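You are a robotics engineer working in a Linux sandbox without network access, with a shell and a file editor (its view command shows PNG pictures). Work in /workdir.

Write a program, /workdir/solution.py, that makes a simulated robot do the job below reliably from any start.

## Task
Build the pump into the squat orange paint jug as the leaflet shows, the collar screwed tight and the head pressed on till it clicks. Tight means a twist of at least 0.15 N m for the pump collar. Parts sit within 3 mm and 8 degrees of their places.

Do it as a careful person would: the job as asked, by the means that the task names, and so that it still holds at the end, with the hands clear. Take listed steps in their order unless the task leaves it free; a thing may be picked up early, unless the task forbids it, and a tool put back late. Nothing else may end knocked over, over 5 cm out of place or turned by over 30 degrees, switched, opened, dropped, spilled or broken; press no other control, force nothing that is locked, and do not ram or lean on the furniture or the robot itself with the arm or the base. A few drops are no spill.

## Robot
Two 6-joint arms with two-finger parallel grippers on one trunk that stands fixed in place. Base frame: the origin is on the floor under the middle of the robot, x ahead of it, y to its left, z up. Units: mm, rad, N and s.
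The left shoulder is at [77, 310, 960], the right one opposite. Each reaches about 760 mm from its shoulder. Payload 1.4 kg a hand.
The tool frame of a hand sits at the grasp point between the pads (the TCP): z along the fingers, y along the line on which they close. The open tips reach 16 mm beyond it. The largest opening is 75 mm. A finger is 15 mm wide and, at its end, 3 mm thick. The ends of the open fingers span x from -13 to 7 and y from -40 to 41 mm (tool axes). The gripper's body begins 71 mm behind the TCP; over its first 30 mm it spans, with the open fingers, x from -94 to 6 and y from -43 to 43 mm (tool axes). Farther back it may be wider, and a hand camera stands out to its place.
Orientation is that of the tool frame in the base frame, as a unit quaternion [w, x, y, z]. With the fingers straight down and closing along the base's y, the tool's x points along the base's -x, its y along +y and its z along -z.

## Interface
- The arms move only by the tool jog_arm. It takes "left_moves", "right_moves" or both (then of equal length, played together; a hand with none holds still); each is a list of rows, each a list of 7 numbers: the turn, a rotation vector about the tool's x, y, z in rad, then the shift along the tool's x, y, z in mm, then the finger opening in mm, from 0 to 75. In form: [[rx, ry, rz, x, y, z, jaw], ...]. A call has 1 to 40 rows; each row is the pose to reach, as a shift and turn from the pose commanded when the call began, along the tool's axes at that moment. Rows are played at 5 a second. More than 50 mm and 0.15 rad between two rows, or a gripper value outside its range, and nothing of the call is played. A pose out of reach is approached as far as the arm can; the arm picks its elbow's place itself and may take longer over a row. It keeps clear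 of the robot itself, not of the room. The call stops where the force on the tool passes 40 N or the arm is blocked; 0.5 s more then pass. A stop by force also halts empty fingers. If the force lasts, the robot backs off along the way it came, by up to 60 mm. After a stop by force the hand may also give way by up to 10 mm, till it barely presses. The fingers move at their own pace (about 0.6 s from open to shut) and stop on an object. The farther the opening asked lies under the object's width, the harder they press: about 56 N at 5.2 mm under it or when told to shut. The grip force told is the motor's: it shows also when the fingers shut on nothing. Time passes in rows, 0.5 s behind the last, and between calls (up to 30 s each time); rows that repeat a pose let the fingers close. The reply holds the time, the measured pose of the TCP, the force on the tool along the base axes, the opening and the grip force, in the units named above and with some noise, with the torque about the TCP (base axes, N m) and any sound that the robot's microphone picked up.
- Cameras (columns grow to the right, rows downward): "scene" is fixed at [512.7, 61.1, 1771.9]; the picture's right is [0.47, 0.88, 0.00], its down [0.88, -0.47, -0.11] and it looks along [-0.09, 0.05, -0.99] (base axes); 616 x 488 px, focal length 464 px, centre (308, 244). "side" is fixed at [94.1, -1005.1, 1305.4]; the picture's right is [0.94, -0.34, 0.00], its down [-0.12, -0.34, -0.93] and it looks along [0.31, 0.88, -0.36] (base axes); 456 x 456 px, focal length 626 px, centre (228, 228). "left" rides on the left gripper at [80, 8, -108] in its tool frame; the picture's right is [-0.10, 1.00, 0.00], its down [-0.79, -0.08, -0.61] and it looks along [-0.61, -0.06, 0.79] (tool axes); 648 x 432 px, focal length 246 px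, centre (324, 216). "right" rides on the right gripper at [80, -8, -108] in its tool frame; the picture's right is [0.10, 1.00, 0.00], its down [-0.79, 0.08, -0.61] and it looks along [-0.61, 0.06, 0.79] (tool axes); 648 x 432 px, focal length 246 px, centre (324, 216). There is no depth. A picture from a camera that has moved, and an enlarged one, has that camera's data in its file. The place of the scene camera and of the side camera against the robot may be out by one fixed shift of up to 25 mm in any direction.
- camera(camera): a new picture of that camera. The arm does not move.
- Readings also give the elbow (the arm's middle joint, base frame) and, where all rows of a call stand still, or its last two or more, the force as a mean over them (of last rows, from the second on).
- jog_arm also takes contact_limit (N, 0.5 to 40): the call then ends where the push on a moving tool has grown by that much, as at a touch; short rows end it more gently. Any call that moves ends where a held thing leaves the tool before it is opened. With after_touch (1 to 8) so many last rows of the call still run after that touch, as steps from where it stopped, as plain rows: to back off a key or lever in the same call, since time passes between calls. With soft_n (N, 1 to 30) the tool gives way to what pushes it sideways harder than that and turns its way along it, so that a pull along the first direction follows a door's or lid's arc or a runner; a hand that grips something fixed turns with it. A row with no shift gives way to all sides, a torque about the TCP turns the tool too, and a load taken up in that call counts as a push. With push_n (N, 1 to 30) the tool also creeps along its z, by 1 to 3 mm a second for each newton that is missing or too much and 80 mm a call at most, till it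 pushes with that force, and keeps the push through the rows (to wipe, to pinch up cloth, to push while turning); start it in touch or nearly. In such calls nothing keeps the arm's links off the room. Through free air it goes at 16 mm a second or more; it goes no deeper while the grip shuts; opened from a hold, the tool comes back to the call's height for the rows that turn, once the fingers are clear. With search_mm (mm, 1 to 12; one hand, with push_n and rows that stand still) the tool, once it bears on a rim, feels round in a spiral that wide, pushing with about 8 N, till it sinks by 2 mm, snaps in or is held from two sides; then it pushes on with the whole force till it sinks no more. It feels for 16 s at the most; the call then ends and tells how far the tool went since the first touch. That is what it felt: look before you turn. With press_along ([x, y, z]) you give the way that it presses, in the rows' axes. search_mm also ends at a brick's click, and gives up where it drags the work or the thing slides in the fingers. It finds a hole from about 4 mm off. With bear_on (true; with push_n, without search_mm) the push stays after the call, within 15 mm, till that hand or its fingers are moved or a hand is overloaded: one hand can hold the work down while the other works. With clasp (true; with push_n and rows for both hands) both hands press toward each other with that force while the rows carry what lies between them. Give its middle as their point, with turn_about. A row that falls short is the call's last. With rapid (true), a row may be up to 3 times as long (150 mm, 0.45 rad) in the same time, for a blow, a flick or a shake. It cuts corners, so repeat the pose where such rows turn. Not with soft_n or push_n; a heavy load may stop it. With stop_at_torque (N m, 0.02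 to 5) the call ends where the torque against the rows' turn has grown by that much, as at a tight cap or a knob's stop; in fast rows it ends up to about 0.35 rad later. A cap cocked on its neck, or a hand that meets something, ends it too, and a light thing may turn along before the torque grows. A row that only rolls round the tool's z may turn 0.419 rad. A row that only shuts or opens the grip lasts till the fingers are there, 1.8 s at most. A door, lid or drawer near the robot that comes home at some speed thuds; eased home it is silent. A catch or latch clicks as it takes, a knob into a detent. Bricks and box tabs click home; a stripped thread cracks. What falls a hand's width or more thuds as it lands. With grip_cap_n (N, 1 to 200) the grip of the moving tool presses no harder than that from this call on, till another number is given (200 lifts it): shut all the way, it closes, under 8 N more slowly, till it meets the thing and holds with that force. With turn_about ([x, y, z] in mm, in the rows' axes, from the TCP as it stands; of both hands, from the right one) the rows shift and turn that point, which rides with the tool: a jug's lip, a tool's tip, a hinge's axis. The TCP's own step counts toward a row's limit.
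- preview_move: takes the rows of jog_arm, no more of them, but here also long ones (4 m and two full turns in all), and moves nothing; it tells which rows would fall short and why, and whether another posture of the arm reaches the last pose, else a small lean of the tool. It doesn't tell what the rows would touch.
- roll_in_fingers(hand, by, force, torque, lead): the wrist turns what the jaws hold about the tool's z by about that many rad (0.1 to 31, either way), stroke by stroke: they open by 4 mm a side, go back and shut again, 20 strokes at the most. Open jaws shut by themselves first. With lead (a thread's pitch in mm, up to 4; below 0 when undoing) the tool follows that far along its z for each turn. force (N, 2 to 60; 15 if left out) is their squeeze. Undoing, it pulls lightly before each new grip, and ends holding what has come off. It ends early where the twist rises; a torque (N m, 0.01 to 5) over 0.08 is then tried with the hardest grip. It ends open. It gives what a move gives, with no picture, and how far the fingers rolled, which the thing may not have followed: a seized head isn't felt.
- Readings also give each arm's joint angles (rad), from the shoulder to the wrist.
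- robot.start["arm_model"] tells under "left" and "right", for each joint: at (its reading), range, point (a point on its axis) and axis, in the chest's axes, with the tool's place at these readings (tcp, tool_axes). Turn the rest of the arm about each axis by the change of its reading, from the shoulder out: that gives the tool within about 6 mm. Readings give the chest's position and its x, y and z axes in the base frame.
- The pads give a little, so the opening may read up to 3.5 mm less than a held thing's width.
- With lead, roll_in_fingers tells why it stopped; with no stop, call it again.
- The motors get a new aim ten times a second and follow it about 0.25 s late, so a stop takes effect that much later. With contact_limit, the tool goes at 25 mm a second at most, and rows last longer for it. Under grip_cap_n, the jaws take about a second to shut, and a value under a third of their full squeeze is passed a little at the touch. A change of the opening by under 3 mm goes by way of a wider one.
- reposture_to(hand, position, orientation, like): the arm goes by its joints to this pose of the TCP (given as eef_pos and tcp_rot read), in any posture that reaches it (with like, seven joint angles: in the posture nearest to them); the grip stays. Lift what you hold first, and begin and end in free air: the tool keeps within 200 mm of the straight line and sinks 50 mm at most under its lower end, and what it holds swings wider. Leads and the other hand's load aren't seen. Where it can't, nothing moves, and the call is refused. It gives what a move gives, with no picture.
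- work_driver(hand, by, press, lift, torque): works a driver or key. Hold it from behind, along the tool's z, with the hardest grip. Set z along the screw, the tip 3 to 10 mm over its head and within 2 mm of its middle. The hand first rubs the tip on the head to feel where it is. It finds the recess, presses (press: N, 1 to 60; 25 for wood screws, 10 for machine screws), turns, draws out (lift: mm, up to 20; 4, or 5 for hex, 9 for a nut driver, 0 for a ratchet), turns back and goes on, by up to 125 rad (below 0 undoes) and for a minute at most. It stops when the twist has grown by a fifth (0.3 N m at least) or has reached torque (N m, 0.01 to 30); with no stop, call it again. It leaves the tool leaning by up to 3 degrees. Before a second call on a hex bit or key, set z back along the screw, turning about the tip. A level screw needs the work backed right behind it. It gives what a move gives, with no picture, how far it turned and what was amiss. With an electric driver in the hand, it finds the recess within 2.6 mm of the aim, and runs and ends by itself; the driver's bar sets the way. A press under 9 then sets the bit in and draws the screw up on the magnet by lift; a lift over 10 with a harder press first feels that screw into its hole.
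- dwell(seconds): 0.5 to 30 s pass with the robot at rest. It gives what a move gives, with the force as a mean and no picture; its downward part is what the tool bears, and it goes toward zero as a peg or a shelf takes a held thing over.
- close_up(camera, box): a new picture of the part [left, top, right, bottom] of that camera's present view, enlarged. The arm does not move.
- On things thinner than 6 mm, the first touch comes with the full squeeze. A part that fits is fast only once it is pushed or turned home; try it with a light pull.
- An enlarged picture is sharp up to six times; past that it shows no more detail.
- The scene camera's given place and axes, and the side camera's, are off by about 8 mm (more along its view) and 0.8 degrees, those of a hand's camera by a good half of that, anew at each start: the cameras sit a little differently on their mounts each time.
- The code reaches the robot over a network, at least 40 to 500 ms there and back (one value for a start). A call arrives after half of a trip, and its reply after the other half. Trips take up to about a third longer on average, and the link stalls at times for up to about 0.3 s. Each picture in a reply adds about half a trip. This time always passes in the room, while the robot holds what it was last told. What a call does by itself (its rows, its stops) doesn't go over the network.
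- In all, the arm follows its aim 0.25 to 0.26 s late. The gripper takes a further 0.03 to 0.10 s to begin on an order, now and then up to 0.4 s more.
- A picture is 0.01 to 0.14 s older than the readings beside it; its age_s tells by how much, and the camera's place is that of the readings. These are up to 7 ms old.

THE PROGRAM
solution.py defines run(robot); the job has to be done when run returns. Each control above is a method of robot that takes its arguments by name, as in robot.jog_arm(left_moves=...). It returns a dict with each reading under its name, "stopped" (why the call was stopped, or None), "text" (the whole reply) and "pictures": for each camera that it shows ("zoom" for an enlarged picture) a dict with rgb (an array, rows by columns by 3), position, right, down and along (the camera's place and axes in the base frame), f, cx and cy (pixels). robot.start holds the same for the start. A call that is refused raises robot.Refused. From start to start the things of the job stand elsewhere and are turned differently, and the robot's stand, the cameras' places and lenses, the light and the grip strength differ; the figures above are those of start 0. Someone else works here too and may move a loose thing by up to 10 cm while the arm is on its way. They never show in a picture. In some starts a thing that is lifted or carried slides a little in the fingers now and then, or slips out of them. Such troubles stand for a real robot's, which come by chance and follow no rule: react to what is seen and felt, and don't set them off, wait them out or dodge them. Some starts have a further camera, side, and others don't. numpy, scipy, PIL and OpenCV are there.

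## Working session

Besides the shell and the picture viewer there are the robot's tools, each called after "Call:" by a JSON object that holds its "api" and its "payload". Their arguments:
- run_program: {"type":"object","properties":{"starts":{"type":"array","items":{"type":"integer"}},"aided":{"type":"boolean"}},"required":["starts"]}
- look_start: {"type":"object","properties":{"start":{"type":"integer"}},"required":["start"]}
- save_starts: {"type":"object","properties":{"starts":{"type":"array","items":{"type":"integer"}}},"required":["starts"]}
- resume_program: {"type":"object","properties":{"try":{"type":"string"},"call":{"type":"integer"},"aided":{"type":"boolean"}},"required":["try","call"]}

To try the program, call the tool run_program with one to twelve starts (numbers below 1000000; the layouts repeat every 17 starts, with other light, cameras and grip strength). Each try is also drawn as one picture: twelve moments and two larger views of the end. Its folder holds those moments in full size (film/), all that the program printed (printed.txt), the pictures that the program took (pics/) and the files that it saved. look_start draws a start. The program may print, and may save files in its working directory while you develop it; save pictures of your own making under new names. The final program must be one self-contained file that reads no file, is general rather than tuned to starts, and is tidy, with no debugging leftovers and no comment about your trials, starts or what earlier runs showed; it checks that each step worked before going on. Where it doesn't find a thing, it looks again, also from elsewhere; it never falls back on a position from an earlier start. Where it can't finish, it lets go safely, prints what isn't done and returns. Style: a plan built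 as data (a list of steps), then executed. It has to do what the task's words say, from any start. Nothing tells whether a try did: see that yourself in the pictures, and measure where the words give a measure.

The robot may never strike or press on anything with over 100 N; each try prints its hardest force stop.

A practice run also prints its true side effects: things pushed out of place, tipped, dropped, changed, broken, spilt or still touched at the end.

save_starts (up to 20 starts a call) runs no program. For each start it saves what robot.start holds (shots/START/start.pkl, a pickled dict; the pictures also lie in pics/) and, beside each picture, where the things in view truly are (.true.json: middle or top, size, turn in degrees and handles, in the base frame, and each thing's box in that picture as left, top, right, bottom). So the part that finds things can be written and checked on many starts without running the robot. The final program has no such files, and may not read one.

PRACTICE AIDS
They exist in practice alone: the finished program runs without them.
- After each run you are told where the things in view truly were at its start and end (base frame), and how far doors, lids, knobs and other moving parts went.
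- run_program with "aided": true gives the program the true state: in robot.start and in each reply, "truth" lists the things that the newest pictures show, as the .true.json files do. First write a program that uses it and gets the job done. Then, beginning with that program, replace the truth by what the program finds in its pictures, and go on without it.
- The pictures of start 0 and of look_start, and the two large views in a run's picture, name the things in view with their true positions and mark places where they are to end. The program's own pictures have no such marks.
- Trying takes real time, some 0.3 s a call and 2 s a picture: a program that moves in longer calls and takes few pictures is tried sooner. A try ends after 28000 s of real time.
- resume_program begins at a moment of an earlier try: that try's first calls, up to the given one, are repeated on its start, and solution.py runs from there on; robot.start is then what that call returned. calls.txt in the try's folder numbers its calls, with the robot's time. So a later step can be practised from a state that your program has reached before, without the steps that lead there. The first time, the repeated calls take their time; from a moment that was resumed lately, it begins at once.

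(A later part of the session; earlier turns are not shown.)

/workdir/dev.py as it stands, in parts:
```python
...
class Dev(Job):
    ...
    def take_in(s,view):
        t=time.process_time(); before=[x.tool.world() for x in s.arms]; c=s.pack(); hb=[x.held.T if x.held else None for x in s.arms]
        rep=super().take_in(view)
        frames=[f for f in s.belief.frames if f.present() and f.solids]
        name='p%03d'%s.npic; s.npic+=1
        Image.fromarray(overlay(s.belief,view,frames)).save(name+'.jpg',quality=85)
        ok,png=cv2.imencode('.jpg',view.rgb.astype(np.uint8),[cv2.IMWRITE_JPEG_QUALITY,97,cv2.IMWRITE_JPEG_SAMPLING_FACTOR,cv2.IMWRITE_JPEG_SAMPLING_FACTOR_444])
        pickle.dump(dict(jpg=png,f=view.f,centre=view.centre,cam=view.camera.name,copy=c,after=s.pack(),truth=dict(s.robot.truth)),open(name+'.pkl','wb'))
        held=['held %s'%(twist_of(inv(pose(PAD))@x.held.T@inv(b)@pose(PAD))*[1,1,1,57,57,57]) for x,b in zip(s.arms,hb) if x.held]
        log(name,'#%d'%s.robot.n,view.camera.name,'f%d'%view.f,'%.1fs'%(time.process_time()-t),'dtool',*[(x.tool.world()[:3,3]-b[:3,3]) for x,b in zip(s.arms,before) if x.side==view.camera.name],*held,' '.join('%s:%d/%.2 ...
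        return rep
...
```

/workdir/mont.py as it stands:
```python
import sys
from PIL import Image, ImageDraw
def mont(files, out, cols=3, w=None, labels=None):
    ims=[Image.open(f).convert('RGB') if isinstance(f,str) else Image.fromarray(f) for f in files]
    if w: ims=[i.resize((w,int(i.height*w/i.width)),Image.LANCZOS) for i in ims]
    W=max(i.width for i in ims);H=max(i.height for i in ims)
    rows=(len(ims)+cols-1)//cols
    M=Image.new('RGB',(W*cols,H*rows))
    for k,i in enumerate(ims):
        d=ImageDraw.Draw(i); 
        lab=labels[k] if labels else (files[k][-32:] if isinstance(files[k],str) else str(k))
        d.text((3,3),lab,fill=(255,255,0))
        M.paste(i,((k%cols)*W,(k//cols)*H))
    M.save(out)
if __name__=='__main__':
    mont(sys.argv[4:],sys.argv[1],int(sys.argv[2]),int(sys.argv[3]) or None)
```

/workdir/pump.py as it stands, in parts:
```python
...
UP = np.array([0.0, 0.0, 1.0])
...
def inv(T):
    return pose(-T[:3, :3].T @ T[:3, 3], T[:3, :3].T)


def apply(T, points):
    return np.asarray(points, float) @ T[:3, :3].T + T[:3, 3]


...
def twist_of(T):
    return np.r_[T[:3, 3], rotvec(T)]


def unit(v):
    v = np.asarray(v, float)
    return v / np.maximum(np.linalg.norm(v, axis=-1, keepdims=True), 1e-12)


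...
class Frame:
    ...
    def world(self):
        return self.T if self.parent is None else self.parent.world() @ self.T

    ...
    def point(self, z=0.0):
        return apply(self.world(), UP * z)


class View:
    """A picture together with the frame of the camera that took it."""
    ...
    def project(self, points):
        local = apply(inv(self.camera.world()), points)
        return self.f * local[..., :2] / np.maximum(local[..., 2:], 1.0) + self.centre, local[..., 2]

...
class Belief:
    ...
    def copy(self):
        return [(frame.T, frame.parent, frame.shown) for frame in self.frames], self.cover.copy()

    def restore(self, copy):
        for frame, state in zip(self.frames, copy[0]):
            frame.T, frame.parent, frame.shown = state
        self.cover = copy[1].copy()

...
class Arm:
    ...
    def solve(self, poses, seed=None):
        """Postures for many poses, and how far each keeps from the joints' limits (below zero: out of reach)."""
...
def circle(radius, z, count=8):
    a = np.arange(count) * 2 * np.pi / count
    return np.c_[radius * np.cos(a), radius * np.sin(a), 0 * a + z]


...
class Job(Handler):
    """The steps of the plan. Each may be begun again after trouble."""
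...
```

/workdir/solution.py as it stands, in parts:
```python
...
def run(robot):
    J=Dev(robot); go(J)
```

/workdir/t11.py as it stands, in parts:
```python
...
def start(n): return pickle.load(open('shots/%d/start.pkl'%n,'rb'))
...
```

View /workdir/v/m.png

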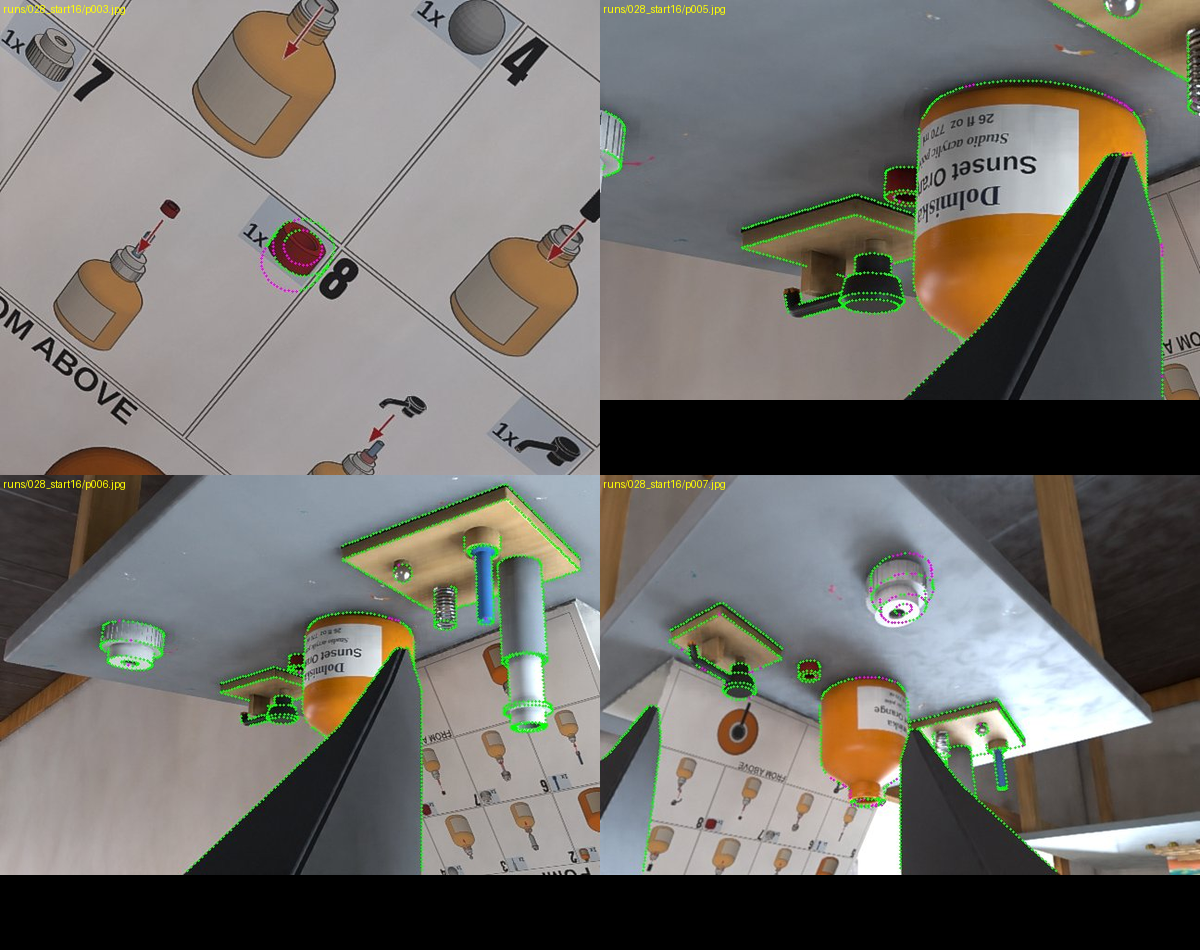

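```bash
cd /workdir && cat > replay.py <<'EOF'
from dev import *
from mont import mont
import glob
class Dummy:
    Refused=Exception
    def __init__(s,n): s.start=pickle.load(open('/workdir/shots/%d/start.pkl'%(n%17),'rb'))
_J=None
def load(path,after=False):
    global _J
    d=pickle.load(open(path,'rb'))
    if _J is None: _J=Job(Dummy(0))
    J=_J; fr=J.belief.frames; st,cov=d['after' if after else 'copy']
    J.belief.restore(([(T,None if p is None else fr[p],sh) for T,p,sh in st],cov))
    for a in J.arms:
        a.held=next((t for t in J.things.values() if t.parent is a.tool),None)
    cam=next(f for f in fr if f.name==d['cam'])
    v=View(cam,dict(rgb=cv2.imdecode(d['jpg'],1),f=d['f'],cx=d['centre'][0]+.5,cy=d['centre'][1]+.5))
    return J,v,d
def rep_str(rep): return ' '.join('%s:%d/%.2f'%(k.name.replace(' finger','F'),n,sh) for k,(n,sh) in rep.items() if n>5)
def section(v,frame,rr,z0,z1,k=10):
    W=frame.world(); e=apply(inv(W),v.camera.point()); side=unit(np.cross(UP,e))
    R,Z=np.meshgrid(np.arange(-rr,rr,1/k),np.arange(z1,z0,-1/k)); P=apply(W,R[...,None]*side+Z[...,None]*UP)
    px=v.project(P)[0].astype(np.float32); im=np.clip(cv2.remap(v.rgb,px[...,0],px[...,1],cv2.INTER_CUBIC)*1.2,0,255).astype(np.uint8)
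    for z in range(int(np.ceil(z0)),int(z1)+1):
        y=int(round((z1-z)*k)); cv2.line(im,(0,y),(14 if z%5==0 else 5,y),(255,0,0),1)
        if z%10==0: cv2.putText(im,str(z),(16,y+4),0,.4,(255,0,0))
    for s in frame.solids:
        if isinstance(s,Lathe) and np.allclose(s.T,np.eye(4)):
            for r,z in s.rz:
                for sg in(1,-1): cv2.circle(im,(int(round((rr+sg*r)*k)),int(round((z1-z)*k))),2,(0,255,0),-1)
    return im
EOF
cat > t14.py <<'EOF'
from replay import *
import cProfile,pstats
for seed in range(3):
    J,v,d=load('runs/028_start16/p005.pkl'); J.belief.random=np.random.default_rng(seed)
    T0=[f.T for f in J.belief.frames]; C=J.belief.cover.copy()
    r=J.take_in(v); print(rep_str(r))
    x=np.zeros(len(C))
    for f,T in zip(J.belief.frames,T0):
        if f.slot is not None:
            x[f.slot]=twist_of(inv(T)@f.T)
            if np.abs(x[f.slot][:3]).max()>1 and seed==0: print('  ',f.name,x[f.slot]*[1,1,1,57,57,57],'sd',np.sqrt(np.diag(C)[f.slot])*[1,1,1,57,57,57])
    print('maha',np.sqrt(x@np.linalg.solve(C+1e-6*np.eye(len(C)),x)),J.jug.point())
J,v,d=load('runs/028_start16/p035.pkl')
cProfile.run('J.take_in(v)','/tmp/prof'); pstats.Stats('/tmp/prof').sort_stats('cumtime').print_stats(14)
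EOF
python3 t14.py 2>&1 | cut -c1-170
```

```text
jug:159/0.87 ball:14/0.92 spring:32/0.87 collar:49/0.98 ring:82/0.62 head:178/0.96 board:58/0.99 block:150/0.85 leftF:165/0.92
   left hand [ 14.2 -17.2 -13.7   0.3   0.9   1.2] sd [9.7 9.2 8.2 2.2 1.5 2.6]
   jug [-45.8 -16.2   0.    0.    0.    0. ] sd [13.3 13.7  0.   0.   0.   0. ]
   collar [-53.1  -7.7   0.    0.    0.   -0. ] sd [13.2 13.3  0.   0.   0.   0. ]
   ring [-43.6  -4.9   0.   -0.    0.   -0. ] sd [33.1 46.8  0.   0.   0.   0. ]
   board [ 20.6 -32.5  -0.   -0.    0.   -3.1] sd [13.4 13.8  0.   0.   0.   0.7]
   block [ 26.8 -52.2  -0.    0.   -0.   -3.1] sd [13.8 13.2  0.   0.   0.   0.7]
   scene [-35.4  38.9  -7.3   0.    0.6   3. ] sd [13.2 12.9  3.3  0.   0.1  0.7]
maha 42.94740680054167 [515.8 -76.9 739.7]
jug:158/0.85 ball:14/0.93 spring:32/0.86 collar:50/0.98 ring:56/0.96 head:178/0.96 board:58/0.99 block:155/0.86 leftF:165/0.92
maha 34.50400913495937 [520.8 -74.8 739.8]
jug:158/0.85 ball:14/0.93 spring:32/0.88 collar:50/0.98 ring:56/0.94 head:178/0.96 board:58/0.98 block:155/0.85 leftF:165/0.92
maha 36.36729922909979 [519.3 -76.  739.8]
Mon Dec 21 22:12:52 2026    /tmp/prof

         45496 function calls (44710 primitive calls) in 1.038 seconds

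   Ordered by: cumulative time
   List reduced from 181 to 14 due to restriction <14>

   ncalls  tottime  percall  cumtime  percall filename:lineno(function)
        1    0.000    0.000    1.038    1.038 {built-in method builtins.exec}
        1    0.000    0.000    1.038    1.038 <string>:1(<module>)
        1    0.000    0.000    1.038    1.038 /workdir/pump.py:1106(take_in)
        1    0.004    0.004    0.779    0.779 /workdir/pump.py:542(seek)
        8    0.077    0.010    0.728    0.091 /workdir/pump.py:561(merit)
        8    0.475    0.059    0.629    0.079 /workdir/pump.py:397(edge_map)
        1    0.024    0.024    0.259    0.259 /workdir/pump.py:595(refine)
        8    0.000    0.000    0.220    0.027 /workdir/pump.py:603(<genexpr>)
        4    0.001    0.000    0.220    0.055 /workdir/pump.py:577(match)
        5    0.009    0.002    0.205    0.041 /workdir/pump.py:493(outline)
     1454    0.119    0.000    0.119    0.000 {method 'reduce' of 'numpy.ufunc' objects}
      175    0.038    0.000    0.085    0.000 /workdir/pump.py:256(passes_within)
      387    0.001    0.000    0.069    0.000 {method 'sum' of 'numpy.ndarray' objects}
```

```bash
cd /workdir && ls && wc -l src/*.py dev.py && cat src/a_geom.py src/b_parts.py
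```

```text
__pycache__
build.py
calib.py
cams.pkl
core.py
dev.py
dv.py
exp_parts.py
kerr_2.pkl
kin.py
mont.py
p.pkl
p2.pkl
pf.pkl
pics
pump.py
refit.py
replay.py
runs
shapes0.py
shots
solution.py
src
src_old1
start0
t1.py
t10.py
t11.py
t12.py
t13.py
t14.py
t2.py
t3.py
t4.py
t5.py
t6.py
t7.py
t8.py
t9.py
v
  259 src/a_geom.py
   84 src/b_parts.py
  275 src/c_sight.py
  224 src/d_arm.py
  278 src/e_shop.py
  179 src/f_find.py
  425 src/g_job.py
  104 dev.py
 1828 total
from dataclasses import dataclass

import cv2
import numpy as np
from scipy.spatial import ConvexHull
from scipy.spatial.distance import cdist
from scipy.spatial.transform import Rotation

UP = np.array([0.0, 0.0, 1.0])


# ---------------------------------------------------------------- rigid motions

def rot(vector):
    return cv2.Rodrigues(np.asarray(vector, float).reshape(3, 1))[0]


def rotvec(matrix):
    return Rotation.from_matrix(matrix[:3, :3]).as_rotvec()


def pose(position=(0, 0, 0), turn=None):
    T = np.eye(4)
    T[:3, 3] = position
    if turn is not None:
        T[:3, :3] = turn
    return T


def upright(x, y, z, yaw=0.0):
    return pose((x, y, z), rot(UP * yaw))


def inv(T):
    return pose(-T[:3, :3].T @ T[:3, 3], T[:3, :3].T)


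def apply(T, points):
    return np.asarray(points, float) @ T[:3, :3].T + T[:3, 3]


def squared(axes):
    """The rotation nearest to a set of rounded axes."""
    u, _, v = np.linalg.svd(axes)
    return u @ v


def nudge(twist):
    return pose(twist[:3], rot(twist[3:]))


def twist_of(T):
    return np.r_[T[:3, 3], rotvec(T)]


def unit(v):
    v = np.asarray(v, float)
    return v / np.maximum(np.linalg.norm(v, axis=-1, keepdims=True), 1e-12)


def yaw_of(T):
    return np.arctan2(T[1, 0], T[0, 0])


def wrap(angle):
    return (angle + np.pi) % (2 * np.pi) - np.pi


def tilt_of(T):
    return np.arccos(np.clip(T[2, 2], -1, 1))


def swing(a, b):
    """The shortest turn that takes direction a to direction b."""
    axis = np.cross(a, b) + [1e-11, 0, 0]
    return rot(unit(axis) * np.arctan2(np.linalg.norm(axis), np.dot(a, b)))


# ---------------------------------------------------------------- shapes

class Lathe:
    """A solid of revolution about z. The profile runs counter-clockwise in (r, z); a third entry marks a crease."""

    def __init__(self, profile, at=None, drawn=True):
        self.T = np.eye(4) if at is None else at
        self.rz = np.array([p[:2] for p in profile], float)
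        self.creases = [i for i, p in enumerate(profile) if len(p) > 2]
        self.drawn = drawn
        step = unit(np.diff(self.rz, axis=0))
        self.normals = np.c_[step[:, 1], -step[:, 0]]
        low, high = self.rz[:, 1].min(), self.rz[:, 1].max()
        self.centre = apply(self.T, (0, 0, (low + high) / 2))
        self.reach = np.hypot(self.rz[:, 0].max(), (high - low) / 2)

    def outline(self, eye, spacing):
        """Points on the creases and limbs as seen from eye, with their tangents and outward normals."""
        e = apply(inv(self.T), eye)
        found = []
        for i in self.creases:
            r, z = self.rz[i]
            n = unit(self.normals[max(i - 1, 0)] + self.normals[min(i, len(self.normals) - 1)])
            a = np.linspace(0, 2 * np.pi, int(np.clip(2 * np.pi * r / spacing, 12, 160)), endpoint=False)
            out = np.c_[np.cos(a), np.sin(a), 0 * a]
            found.append((r * out + z * UP, np.cross(UP, out), n[0] * out + n[1] * UP))
        away, bearing = np.hypot(e[0], e[1]), np.arctan2(e[1], e[0])
        for (p, q), n in zip(zip(self.rz, self.rz[1:]), self.normals):
            if n[0] < 0.05:
                continue
            cosine = (p[0] + (p[1] - e[2]) * n[1] / n[0]) / max(away, 1e-6)
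            count = int(np.linalg.norm(q - p) / spacing + 0.6)
            if abs(cosine) > 0.98 or count < 1:
                continue
            rz = p + (q - p) * ((np.arange(count) + 0.5) / count)[:, None]
            for a in bearing + np.arccos(cosine) * np.array([1, -1]):
                out = np.array([np.cos(a), np.sin(a), 0])
                ones = np.ones((count, 1))
                found.append((rz[:, :1] * out + rz[:, 1:] * UP, ones * (n[0] * UP - n[1] * out),
                              ones * (n[0] * out + n[1] * UP)))
        if not found:
            return np.zeros((3, 0, 3))
        points, tangents, normals = (np.concatenate(x) for x in zip(*found))
        return apply(self.T, points), tangents @ self.T[:3, :3].T, normals @ self.T[:3, :3].T

    def hides(self, eye, points):
        """Whether the solid lies between the eye and each point."""
        back = inv(self.T)
        e = apply(back, eye)
        d = apply(back, points) - e
        (r0, z0), (r1, z1) = self.rz[:-1].T, self.rz[1:].T
        z1 = np.where(np.abs(z1 - z0) < 1e-3, z0 + 1e-3, z1)
        slope = (r1 - r0) / (z1 - z0)
        u, v = r0 + slope * (e[2] - z0), slope * d[:, 2:]
        a = (d[:, :2] ** 2).sum(1)[:, None] - v * v
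        b = (d[:, :2] @ e[:2])[:, None] - u * v
        c = e[:2] @ e[:2] - u * u
        disc = b * b - a * c
        root, a = np.sqrt(np.maximum(disc, 0)), np.where(np.abs(a) < 1e-9, 1e-9, a)
        hit = np.zeros(len(d), bool)
        for t in ((-b - root) / a, (-b + root) / a):
            s = (e[2] + t * d[:, 2:] - z0) / (z1 - z0)
            hit |= ((disc > 0) & (t > 0) & (t < 1) & (s >= 0) & (s <= 1)).any(1)
        return hit

    def skin(self):
        rz = np.concatenate([np.linspace(p, q, int(np.linalg.norm(q - p) / 15) + 1, endpoint=False)
                             for p, q in zip(self.rz, self.rz[1:])])
        a = np.arange(8) * np.pi / 4
        return apply(self.T, np.concatenate([np.c_[r * np.cos(a), r * np.sin(a), 0 * a + z] for r, z in rz if r > 1]))

    def gap(self, points):
        """Distance of each point from the solid with its holes filled."""
        local = apply(inv(self.T), points)
        rz = np.stack([np.hypot(local[..., 0], local[..., 1]), local[..., 2]], -1)
        low, high = np.minimum(self.rz[:-1], self.rz[1:]), np.maximum(self.rz[:-1], self.rz[1:])
        gaps = np.full(rz.shape[:-1], np.inf)
        for (_, z0), (r, z1) in zip(low, high):
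            out, over = rz[..., 0] - r, np.maximum(z0 - rz[..., 1], rz[..., 1] - z1)
            gaps = np.minimum(gaps, np.hypot(out.clip(0), over.clip(0)) + np.maximum(out, over).clip(None, 0))
        return gaps


class Hull:
    """A convex solid, of which the listed straight edges are looked for."""

    def __init__(self, corners, edges=()):
        corners = np.array(corners, float)
        self.planes = np.unique(ConvexHull(corners).equations.round(6), axis=0)
        self.edges = np.array(edges, float).reshape(-1, 2, 3)
        self.drawn = len(edges) > 0
        self.centre = corners.mean(0)
        self.reach = np.linalg.norm(corners - self.centre, axis=1).max()

    def outline(self, eye, spacing):
        found = []
        for p, q in self.edges:
            count = int(np.clip(np.linalg.norm(q - p) / spacing, 1, 80))
            gaps = self.planes @ np.r_[(p + q) / 2, 1]
            normal = unit(self.planes[gaps > gaps.max() - 0.3, :3].sum(0))
            ones = np.ones((count, 1))
            found.append((p + (q - p) * ((np.arange(count) + 0.5) / count)[:, None], ones * unit(q - p), ones * normal))
        return tuple(np.concatenate(x) for x in zip(*found))

    def hides(self, eye, points):
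        start = self.planes @ np.r_[eye, 1]
        rate = (points - eye) @ self.planes[:, :3].T
        rate = np.where(np.abs(rate) < 1e-9, 1e-9, rate)
        t = -start / rate
        enter = np.where(rate < 0, t, 0).max(1)
        leave = np.where(rate > 0, t, 1).min(1)
        return enter < leave

    def gap(self, points):
        return (points @ self.planes[:, :3].T + self.planes[:, 3]).max(-1)


def box(xs, ys, zs, rims=()):
    """A box; its rim is looked for at each of the heights in rims."""
    round_it = [(xs[0], ys[0]), (xs[1], ys[0]), (xs[1], ys[1]), (xs[0], ys[1])]
    edges = [((*round_it[i - 1], z), (*round_it[i], z)) for z in rims for i in range(4)]
    return Hull([(*xy, z) for xy in round_it for z in zs], edges)


def rod(start, end, radius, drawn=True):
    way = np.subtract(end, start)
    length = np.linalg.norm(way)
    return Lathe([(0, 0), (radius, 0), (radius, length), (0, length)], pose(start, swing(UP, unit(way))), drawn)


class Ball:
    def __init__(self, centre, radius):
        self.centre, self.reach, self.drawn = np.array(centre, float), radius, True

    def outline(self, eye, spacing):
        to_eye = eye - self.centre
        rise = self.reach / np.linalg.norm(to_eye)
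        a = np.linspace(0, 2 * np.pi, int(np.clip(2 * np.pi * self.reach / spacing, 12, 160)), endpoint=False)
        axes = swing(UP, unit(to_eye))
        normals = np.c_[np.c_[np.cos(a), np.sin(a)] * np.sqrt(1 - rise ** 2), 0 * a + rise] @ axes.T
        return self.centre + self.reach * normals, unit(np.cross(axes[:, 2], normals)), normals

    def hides(self, eye, points):
        return passes_within(eye, points, self.centre, self.reach)

    def skin(self):
        return self.centre + self.reach * np.r_[np.eye(3), -np.eye(3)]

    def gap(self, points):
        return np.linalg.norm(points - self.centre, axis=-1) - self.reach


class Label:
    """A rectangle wrapped on an upright cylinder, with its middle toward -y."""

    def __init__(self, radius, half_angle, low, high):
        self.radius, self.half_angle, self.low, self.high = radius, half_angle, low, high
        self.centre, self.reach, self.drawn = UP * (low + high) / 2, radius + high - low, True

    def outline(self, eye, spacing):
        arc = np.linspace(-1, 1, int(np.clip(self.radius * self.half_angle / spacing, 6, 60))) * self.half_angle
        side = np.linspace(self.low + 2, self.high - 2, int(np.clip((self.high - self.low) / spacing, 4, 40)))
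        a = np.r_[arc, arc, 0 * side + arc[0], 0 * side + arc[-1]]
        z = np.r_[0 * arc + self.low, 0 * arc + self.high, side, side]
        out = np.c_[np.sin(a), -np.cos(a), 0 * a]
        points = self.radius * out + z[:, None] * UP
        tangents = np.where((np.arange(len(a)) < 2 * len(arc))[:, None], np.cross(UP, out), UP)
        facing = (unit(eye - points) * out).sum(1) > 0.25
        return points[facing], tangents[facing], out[facing]

    def hides(self, eye, points):
        return np.zeros(len(points), bool)

    def gap(self, points):
        return np.full(points.shape[:-1], np.inf)


def passes_within(eye, points, centre, radius):
    d = points - eye
    t = np.clip(d @ (centre - eye) / (d * d).sum(1), 0, 1)
    return np.linalg.norm(eye + t[:, None] * d - centre, axis=1) < radius
# ---------------------------------------------------------------- the things of the job and the hands (mm)

EDGE = True
TABLE = 740.0
NECK_TOP = 134.4
LABEL_HALF = np.radians(66)


def slab(half_x, half_y, height):
    return [box((-half_x, half_x), (-half_y, half_y), (0, height - 0.6), rims=(0,)),
            box((0.3 - half_x, half_x - 0.3), (0.3 - half_y, half_y - 0.3), (1, height - 0.3), rims=(height - 0.3,))]


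SHAPES = {
    "jug": [Lathe([(0, 0), (45, 0), (49.4, 0.7, EDGE), (52.35, 7.3), (52.35, 80.6), (51.5, 88), (47.7, 95.1),
                   (40.4, 100.9), (29, 109), (19, 116.3), (19, NECK_TOP, EDGE), (15.65, NECK_TOP, EDGE),
                   (14.4, 133.2, EDGE), (14.4, 100), (0, 100)])],
    "label": [Label(52.5, LABEL_HALF, 13.6, 66)],
    "barrel": [Lathe([(0, 0), (3.6, 0, EDGE), (4.45, 1), (4.45, 54.5), (5.4, 54.5, EDGE), (13.5, 68.8, EDGE),
                      (13.5, 122.1), (18.5, 122.1, EDGE), (18.5, 125.1, EDGE), (13.5, 125.1), (13.5, 137.2, EDGE),
                      (11.7, 137.2, EDGE), (10.4, 136, EDGE), (10.4, 80), (0, 80)])],
    "ball": [Ball((0, 0, 7), 7)],
    "spring": [Lathe([(0, 0), (9.2, 0, EDGE), (9.2, 33.2, EDGE), (0, 33.2)])],
    "piston": [Lathe([(0, 0), (9, 0, EDGE), (9.93, 1.15), (9.93, 13.9, EDGE), (5.94, 16), (5.94, 69.1),
                      (4.95, 70.2, EDGE), (0, 70.2)])],
    "collar": [Lathe([(0, 0), (24.1, 0, EDGE), (24.1, 18.6, EDGE), (17.5, 18.6), (17.5, 32.1, EDGE),
                      (6.7, 32.1, EDGE), (6.7, 10), (0, 10)])],
    "ring": [Lathe([(0, 0), (11.4, 0, EDGE), (11.4, 13, EDGE), (7.1, 13, EDGE), (6.6, 1), (0, 1)])],
    "head": [Lathe([(0, 0), (9.35, 0, EDGE), (9.35, 10.9), (13.9, 12.8, EDGE), (16.5, 25, EDGE), (13.9, 27.9, EDGE),
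                    (0, 27.9)]),
             rod((0, -17, 19), (0, -57, 19), 3.95), rod((0, -61, 19), (0, -64.4, 7), 3.95)],
    "board": slab(75, 60, 11.9) + [
        Lathe([(0, 12), (17.8, 12, EDGE), (17.8, 95.3, EDGE), (14.7, 95.3, EDGE), (14.7, 13), (0, 13)], pose((-35, 25, 0))),
        Lathe([(0, 12), (13.3, 12), (13.3, 25.7), (10.9, 25.7, EDGE), (10.9, 13), (0, 13)], pose((-35, -30, 0)))],
    "block": slab(45, 35, 11.7) + [rod((-20, 0, 11), (-20, 0, 22), 5, drawn=False),
                                   rod((22, 0, 11), (22, 0, 36), 8, drawn=False)],
}

# Where the parts stand on their holders, and their play there (mm and degrees).
HOLDERS = {
    "barrel": ("board", upright(-35, 25, 12), [0.5, 0.5, 0.2, 0.8, 0.8, 0]),
    "piston": ("board", upright(-35, -30, 12), [0.5, 0.5, 0.2, 0.8, 0.8, 0]),
    "spring": ("board", upright(40, 25, 12), [0.5, 0.5, 0.2, 0.8, 0.8, 0]),
    "ball": ("board", upright(40, -30, 14), [0.5, 0.5, 0.3, 0, 0, 0]),
    "head": ("block", upright(-20, 0, 22.15, np.pi / 2), [0.4, 0.4, 0.3, 1, 1, 2]),
}

PAD = np.array([0.5, 0.0, 10.0])
FINGER = ((16, -5.7, 0.1, 3.0), (-10.6, -27.3, 0.5, 7.6), (-50.3, -67.4, 4.2, 24.0), (-64, -94, 4.2, 24.6))
PALM = [box((-94, 6), (-45, 45), (-101, -64)), rod((-43, 0, -101), (-43, 0, -250), 34, drawn=False)]


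def finger(sign):
    """One finger with its pad at y = 0. FINGER lists its sections as z, back edge, inner face and outer face."""
    solids = []
    for k, sections in enumerate(zip(FINGER, FINGER[1:])):
        corners = [(x, sign * y, z) for z, back, inner, outer in sections for x in (back, 6.5) for y in (inner, outer)]
        edges = [(corners[3], corners[7]), (corners[0], corners[4]), (corners[2], corners[3]), (corners[2], corners[0])]
        solids.append(Hull(corners, edges[:(4, 2, 0)[k]]))
    return solids


def camera_mount(sign):
    along = unit([-0.609, -0.0595 * sign, 0.7909])
    down = unit(np.cross(along, [-0.0973 * sign, 0.9953, 0]))
    return pose((80, 8 * sign, -107.7), np.c_[np.cross(down, along), down, along])


def hand_spheres(opening):
    """Rows of x, y, z and radius that cover a hand, with more room to spare the farther they lie from the tips."""
    rows = [(x, y, -84, 28) for x in (-78, -44, -10) for y in (-32, 0, 32)]
    rows += [(-43, 0, z, 55) for z in (-135, -185, -235)] + [(86, 0, -116, 25), (55, 0, -128, 18), (25, 0, -135, 18)]
    levels = np.array(FINGER[::-1])
    for z in (14.5, 9, 2, -6, -15, -25, -37, -50):
        back, inner, outer = (np.interp(z, levels[:, 0], levels[:, k]) for k in (1, 2, 3))
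        radius = (outer - inner) / 2
        rows += [(x, sign * (opening / 2 + inner + radius), z, radius + (14.5 - z) * 0.08)
                 for x in np.linspace(back + radius, 6.5 - radius, 4) for sign in (1, -1)]
    return np.array(rows, float)


def leaning(yaw, lean):
    """The tool's axes with the fingers closing level and pointing down and toward yaw."""
    return rot(UP * yaw) @ rot([0, -lean, 0]) @ np.diag([-1.0, 1.0, -1.0])
```

```bash
cd /workdir && cat src/c_sight.py
```

```text
# ---------------------------------------------------------------- what is believed about the room

class Frame:
    """A rigid thing or a camera, placed against its parent."""

    def __init__(self, name, parent, T, solids=()):
        self.name, self.parent, self.T, self.solids = name, parent, T, list(solids)
        self.slot = None
        self.shown = True

    def world(self):
        return self.T if self.parent is None else self.parent.world() @ self.T

    def chain(self):
        return [self] + ([] if self.parent is None else self.parent.chain())

    def present(self):
        return all(link.shown for link in self.chain())

    def point(self, z=0.0):
        return apply(self.world(), UP * z)


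class View:
    """A picture together with the frame of the camera that took it."""

    def __init__(self, camera, picture):
        self.camera = camera
        self.rgb = np.asarray(picture["rgb"], np.float32)
        self.f = picture["f"]
        self.centre = np.array([picture["cx"], picture["cy"]]) - 0.5
        self.size = np.array(self.rgb.shape[1::-1])
        self.smooth = cv2.GaussianBlur(self.rgb, (0, 0), 0.8)
        self.maps = {}

    def project(self, points):
        local = apply(inv(self.camera.world()), points)
        return self.f * local[..., :2] / np.maximum(local[..., 2:], 1.0) + self.centre, local[..., 2]

    def ray(self, pixel):
        return self.camera.world()[:3, :3] @ np.r_[(np.asarray(pixel) - self.centre) / self.f, 1.0]

    def on_level(self, pixel, z):
        eye, way = self.camera.point(), self.ray(pixel)
        return eye + way * (z - eye[2]) / min(way[2], -1e-3)

    def inside(self, pixels, margin=3):
        return ((pixels > margin) & (pixels < self.size - 1 - margin)).all(-1)

    def edge_map(self, blur):
        """Evidence for an edge at each pixel, for eight directions of its normal."""
        if blur not in self.maps:
            image = cv2.GaussianBlur(self.rgb, (0, 0), 1.0 + blur / 6)
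            gx, gy = (cv2.Scharr(image, -1, dx, 1 - dx) / 32 for dx in (1, 0))
            xx, xy, yy = (gx * gx).sum(2), (gx * gy).sum(2), (gy * gy).sum(2)
            power, angle = np.sqrt(xx + yy), 0.5 * np.arctan2(2 * xy, xx - yy)
            power = power ** 2 / (power ** 2 + (5.0 / (1.0 + blur / 6)) ** 2)
            layers = [cv2.GaussianBlur(power * np.cos(angle - np.float32(k * np.pi / 8)) ** 8, (0, 0), blur)
                      for k in range(8)]
            layers = np.stack(layers, -1)
            self.maps[blur] = layers - 0.7 * layers.mean(-1, keepdims=True)
        return self.maps[blur]

    def edges_near(self, pixels, normals, span):
        """Offsets and strengths of the best few edges along each normal."""
        steps = np.arange(-span - 1, span + 1.01, 0.5 if span < 8 else 1.0)
        along = np.c_[-normals[:, 1], normals[:, 0]]
        profile = 0
        for side in (-1.5, 0.0, 1.5):
            at = ((pixels + side * along)[:, None] + steps[None, :, None] * normals[:, None]).astype(np.float32)
            profile = profile + cv2.remap(self.smooth, at[..., 0], at[..., 1], cv2.INTER_CUBIC,
                                          borderMode=cv2.BORDER_REPLICATE) / 3
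        pitch = steps[1] - steps[0]
        slope = np.linalg.norm(np.gradient(profile, pitch, axis=1), axis=2)
        before, here, after = slope[:, :-2], slope[:, 1:-1], slope[:, 2:]
        peaks = np.where((here >= before) & (here > after), here, 0)
        offsets = steps[1:-1] + pitch * 0.5 * (before - after) / np.minimum(before - 2 * here + after, -1e-6)
        best = np.argsort(-peaks, axis=1)[:, :4]
        strength = np.take_along_axis(peaks, best, 1)
        return np.where(strength > 0, np.take_along_axis(offsets, best, 1), 0), strength


class Belief:
    """All frames with their joint uncertainty; pictures refine it by matching the outlines of the known shapes."""

    def __init__(self):
        self.frames = []
        self.cover = np.zeros((0, 0))
        self.random = np.random.default_rng(0)

    def add(self, name, parent, T, solids=(), sigma=None):
        frame = Frame(name, parent, T, solids)
        self.frames.append(frame)
        if sigma is not None:
            frame.slot = slice(len(self.cover), len(self.cover) + 6)
            self.cover = np.pad(self.cover, (0, 6))
            self.loosen(frame, sigma)
        return frame

    def loosen(self, frame, sigma, about=None):
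        """sigma: three shifts in mm and three turns in degrees, of the frame or of a pose given in it."""
        root = np.diag(np.array(sigma) * [1, 1, 1, *[np.pi / 180] * 3] + 1e-6)
        if about is not None:
            root = np.kron(np.eye(2), about[:3, :3]) @ root
            root[:3] += np.cross(about[:3, 3], root[3:].T).T
        self.cover[frame.slot, frame.slot] += root @ root.T

    def carry(self, frame, matrix):
        self.cover[frame.slot, :] = matrix @ self.cover[frame.slot, :]
        self.cover[:, frame.slot] = self.cover[:, frame.slot] @ matrix.T

    def copy(self):
        return [(frame.T, frame.parent, frame.shown) for frame in self.frames], self.cover.copy()

    def restore(self, copy):
        for frame, state in zip(self.frames, copy[0]):
            frame.T, frame.parent, frame.shown = state
        self.cover = copy[1].copy()

    def place(self, frame, parent, T, sigma, about=None):
        frame.parent, frame.T, frame.shown = parent, T, True
        self.cover[frame.slot, :] = self.cover[:, frame.slot] = 0
        self.loosen(frame, sigma, about)

    def shift(self, delta):
        for frame in self.frames:
            if frame.slot is not None:
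                frame.T = frame.T @ nudge(delta[frame.slot])

    def rates(self, frame, points, ways):
        """How far points that ride on the frame move along the given ways, for a change of each unknown."""
        J = np.zeros((len(points), len(self.cover)))
        for link in frame.chain():
            if link.slot is not None:
                W = link.world()
                J[:, link.slot] = np.c_[ways @ W[:3, :3], np.cross(points - W[:3, 3], ways) @ W[:3, :3]]
        return J

    def tie(self, frame, camera, sigma):
        """Takes in that the camera sees the frame's origin in the believed direction, within sigma mm."""
        points = np.tile(frame.point(), (2, 1))
        across = swing(UP, unit(frame.point() - camera.point())).T[:2]
        J = self.rates(frame, points, across) - self.rates(camera, points, across)
        self.cover = self.cover - self.cover @ J.T @ np.linalg.solve(J @ self.cover @ J.T + sigma ** 2 * np.eye(2), J @ self.cover)

    def outline(self, view, frames, gap=4.0):
        """The visible outline samples of the frames in a view."""
        eye = view.camera.point()
        found = []
        for index, frame in enumerate(frames):
            W = frame.world()
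            for solid in frame.solids:
                pixel, depth = view.project(apply(W, solid.centre))
                if not solid.drawn or depth < 15:
                    continue
                if not view.inside(pixel, -2.5 * solid.reach * view.f / depth):
                    continue
                spacing = max(gap * depth / view.f, 0.4)
                points, tangents, normals = solid.outline(apply(inv(W), eye), spacing)
                ones = np.ones(len(points))
                found.append((apply(W, points), tangents @ W[:3, :3].T, normals @ W[:3, :3].T,
                              index * ones.astype(int), spacing * ones))
        if not found:
            return None
        points, tangents, normals, owner, spacing = (np.concatenate(x) for x in zip(*found))
        pixels, depth = view.project(points)
        keep = view.inside(pixels) & (depth > 15)
        probes = points + 0.2 * normals
        for frame in self.frames:
            if not frame.solids or not frame.present():
                continue
            back = inv(frame.world())
            local_eye, local = apply(back, eye), apply(back, probes)
            for solid in frame.solids:
                near = keep & passes_within(local_eye, local, solid.centre, solid.reach)
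                if near.any():
                    keep[near] = ~solid.hides(local_eye, local[near])
        if keep.sum() < 3:
            return None
        along = unit(view.project(points + 0.05 * tangents)[0] - pixels)[keep]
        return dict(points=points[keep], pixels=pixels[keep], normals=np.c_[along[:, 1], -along[:, 0]],
                    owner=owner[keep], spacing=spacing[keep], scale=view.f / depth[keep])

    def pixel_rates(self, view, frames, samples, directions):
        """How far each sample moves along a direction of the picture, for a change of each unknown."""
        W = view.camera.world()
        slant = (samples["pixels"] - view.centre) / view.f
        ways = (np.c_[directions, -(directions * slant).sum(1)] * samples["scale"][:, None]) @ W[:3, :3].T
        J = -self.rates(view.camera, samples["points"], ways)
        for index in np.unique(samples["owner"]):
            mine = samples["owner"] == index
            J[mine] += self.rates(frames[index], samples["points"][mine], ways[mine])
        return J

    def seek(self, view, frames):
        """A wide random search for the change of the unknowns that lays the outlines on the picture's edges."""
        samples = self.outline(view, frames, 5.0)
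        if samples is None:
            return np.zeros(len(self.cover))
        crowd = np.bincount(samples["owner"])[samples["owner"]]
        pick = self.random.random(len(crowd)) < 260 * crowd ** -0.5 / (crowd ** -0.5).sum()
        samples = {key: value[pick] for key, value in samples.items()}
        count = pick.sum()
        J = np.concatenate([self.pixel_rates(view, frames, samples, np.tile(d, (count, 1))) for d in np.eye(2)])
        root = np.linalg.cholesky(self.cover + 1e-10 * np.eye(len(self.cover)))
        _, sizes, basis = np.linalg.svd(J @ root / np.sqrt(count), full_matrices=False)
        basis, sizes = basis[sizes > 0.7], sizes[sizes > 0.7]
        if len(sizes) == 0 or sizes[0] < 1.5:
            return np.zeros(len(self.cover))
        moves = (J @ root @ basis.T).astype(np.float32)
        layer = np.round(np.arctan2(samples["normals"][:, 1], samples["normals"][:, 0]) * 8 / np.pi).astype(int) % 8
        home = samples["pixels"].T.ravel().astype(np.float32)

        def merit(guesses, blur):
            at = np.rint(home + guesses.astype(np.float32) @ moves.T).astype(np.int32)
            u, v = np.clip(at[:, :count], 0, view.size[0] - 1), np.clip(at[:, count:], 0, view.size[1] - 1)
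            seen = (u == at[:, :count]) & (v == at[:, count:])
            return (view.edge_map(blur)[v, u, layer] * seen).mean(1) * (1.5 + blur) - 0.006 * (guesses ** 2).sum(1)

        guesses = self.random.normal(size=(5000, len(sizes))) * np.clip(sizes / 8, 0.3, 1.2)
        guesses[0] = 0
        for blur, kept in ((5, 150), (5, 80), (2.5, 60), (2.5, 40), (2.5, 30), (1.2, 20), (1.2, 10), (1.2, 5)):
            order = np.argsort(-merit(guesses, blur))
            best = guesses[order[:kept]]
            jumps = self.random.normal(size=(1500, len(sizes))) * np.minimum(blur / sizes, 0.6)
            jumps *= self.random.random(jumps.shape) < max(0.35, 2 / len(sizes))
            guesses = np.concatenate([best, best[self.random.integers(kept, size=len(jumps))] + jumps])
        return root @ basis.T @ best[0]

    def match(self, view, frames, width):
        """Linear equations that pull the outlines onto the edges within about width pixels of them."""
        samples = self.outline(view, frames)
        if samples is None:
            return None
        samples["J"] = self.pixel_rates(view, frames, samples, samples["normals"])
        samples["offsets"], strength = view.edges_near(samples["pixels"], samples["normals"], np.ceil(2.5 * width + 1))
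        samples["trust"] = strength ** 2 / (strength ** 2 + 3.0 ** 2) * (strength / strength.max(1)[:, None].clip(1e-3)) ** 0.5
        samples["noise"] = 0.6 ** 2 + (0.12 * samples["scale"]) ** 2 * np.maximum(8 / samples["spacing"], 1)
        return samples

    @staticmethod
    def weigh(samples, moved, width):
        width = np.maximum(width, 0.12 * samples["scale"])[:, None]
        odds = samples["trust"] * np.exp(-0.5 * ((samples["offsets"] - moved[:, None]) / width) ** 2)
        total = odds.sum(1)
        return (odds * samples["offsets"]).sum(1) / (total + 1e-9), total / (total + 0.25)

    def refine(self, views, frames, start=None):
        """Takes in the views. Returns for each frame its count of visible samples and the share that met an edge."""
        size = len(self.cover)
        done = np.zeros(size) if start is None else start
        self.shift(done)
        root = np.linalg.cholesky(self.cover + 1e-10 * np.eye(size))
        stiffness, sets = np.eye(size), []
        for width in (3.0, 2.0, 1.4, 1.0):
            sets = [s for s in (self.match(view, frames, width) for view in views) if s is not None]
            step = np.zeros(size)
            for _ in range(4):
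                stiffness, pull = np.eye(size), -np.linalg.solve(root, done)
                for s in sets:
                    target, s["met"] = self.weigh(s, s["J"] @ step, width)
                    A = s["J"] @ root
                    weight = s["met"] / s["noise"]
                    stiffness += A.T @ (A * weight[:, None])
                    pull += A.T @ (weight * target)
                step = root @ np.linalg.solve(stiffness, pull)
            self.shift(step)
            done = done + step
        self.cover = root @ np.linalg.solve(stiffness, root.T)
        self.cover = (self.cover + self.cover.T) / 2
        report = {}
        for index, frame in enumerate(frames):
            met = np.concatenate([s["met"][s["owner"] == index] for s in sets] + [[]])
            report[frame] = (len(met), met.mean() / 0.8 if len(met) else 0.0)
        return report
```

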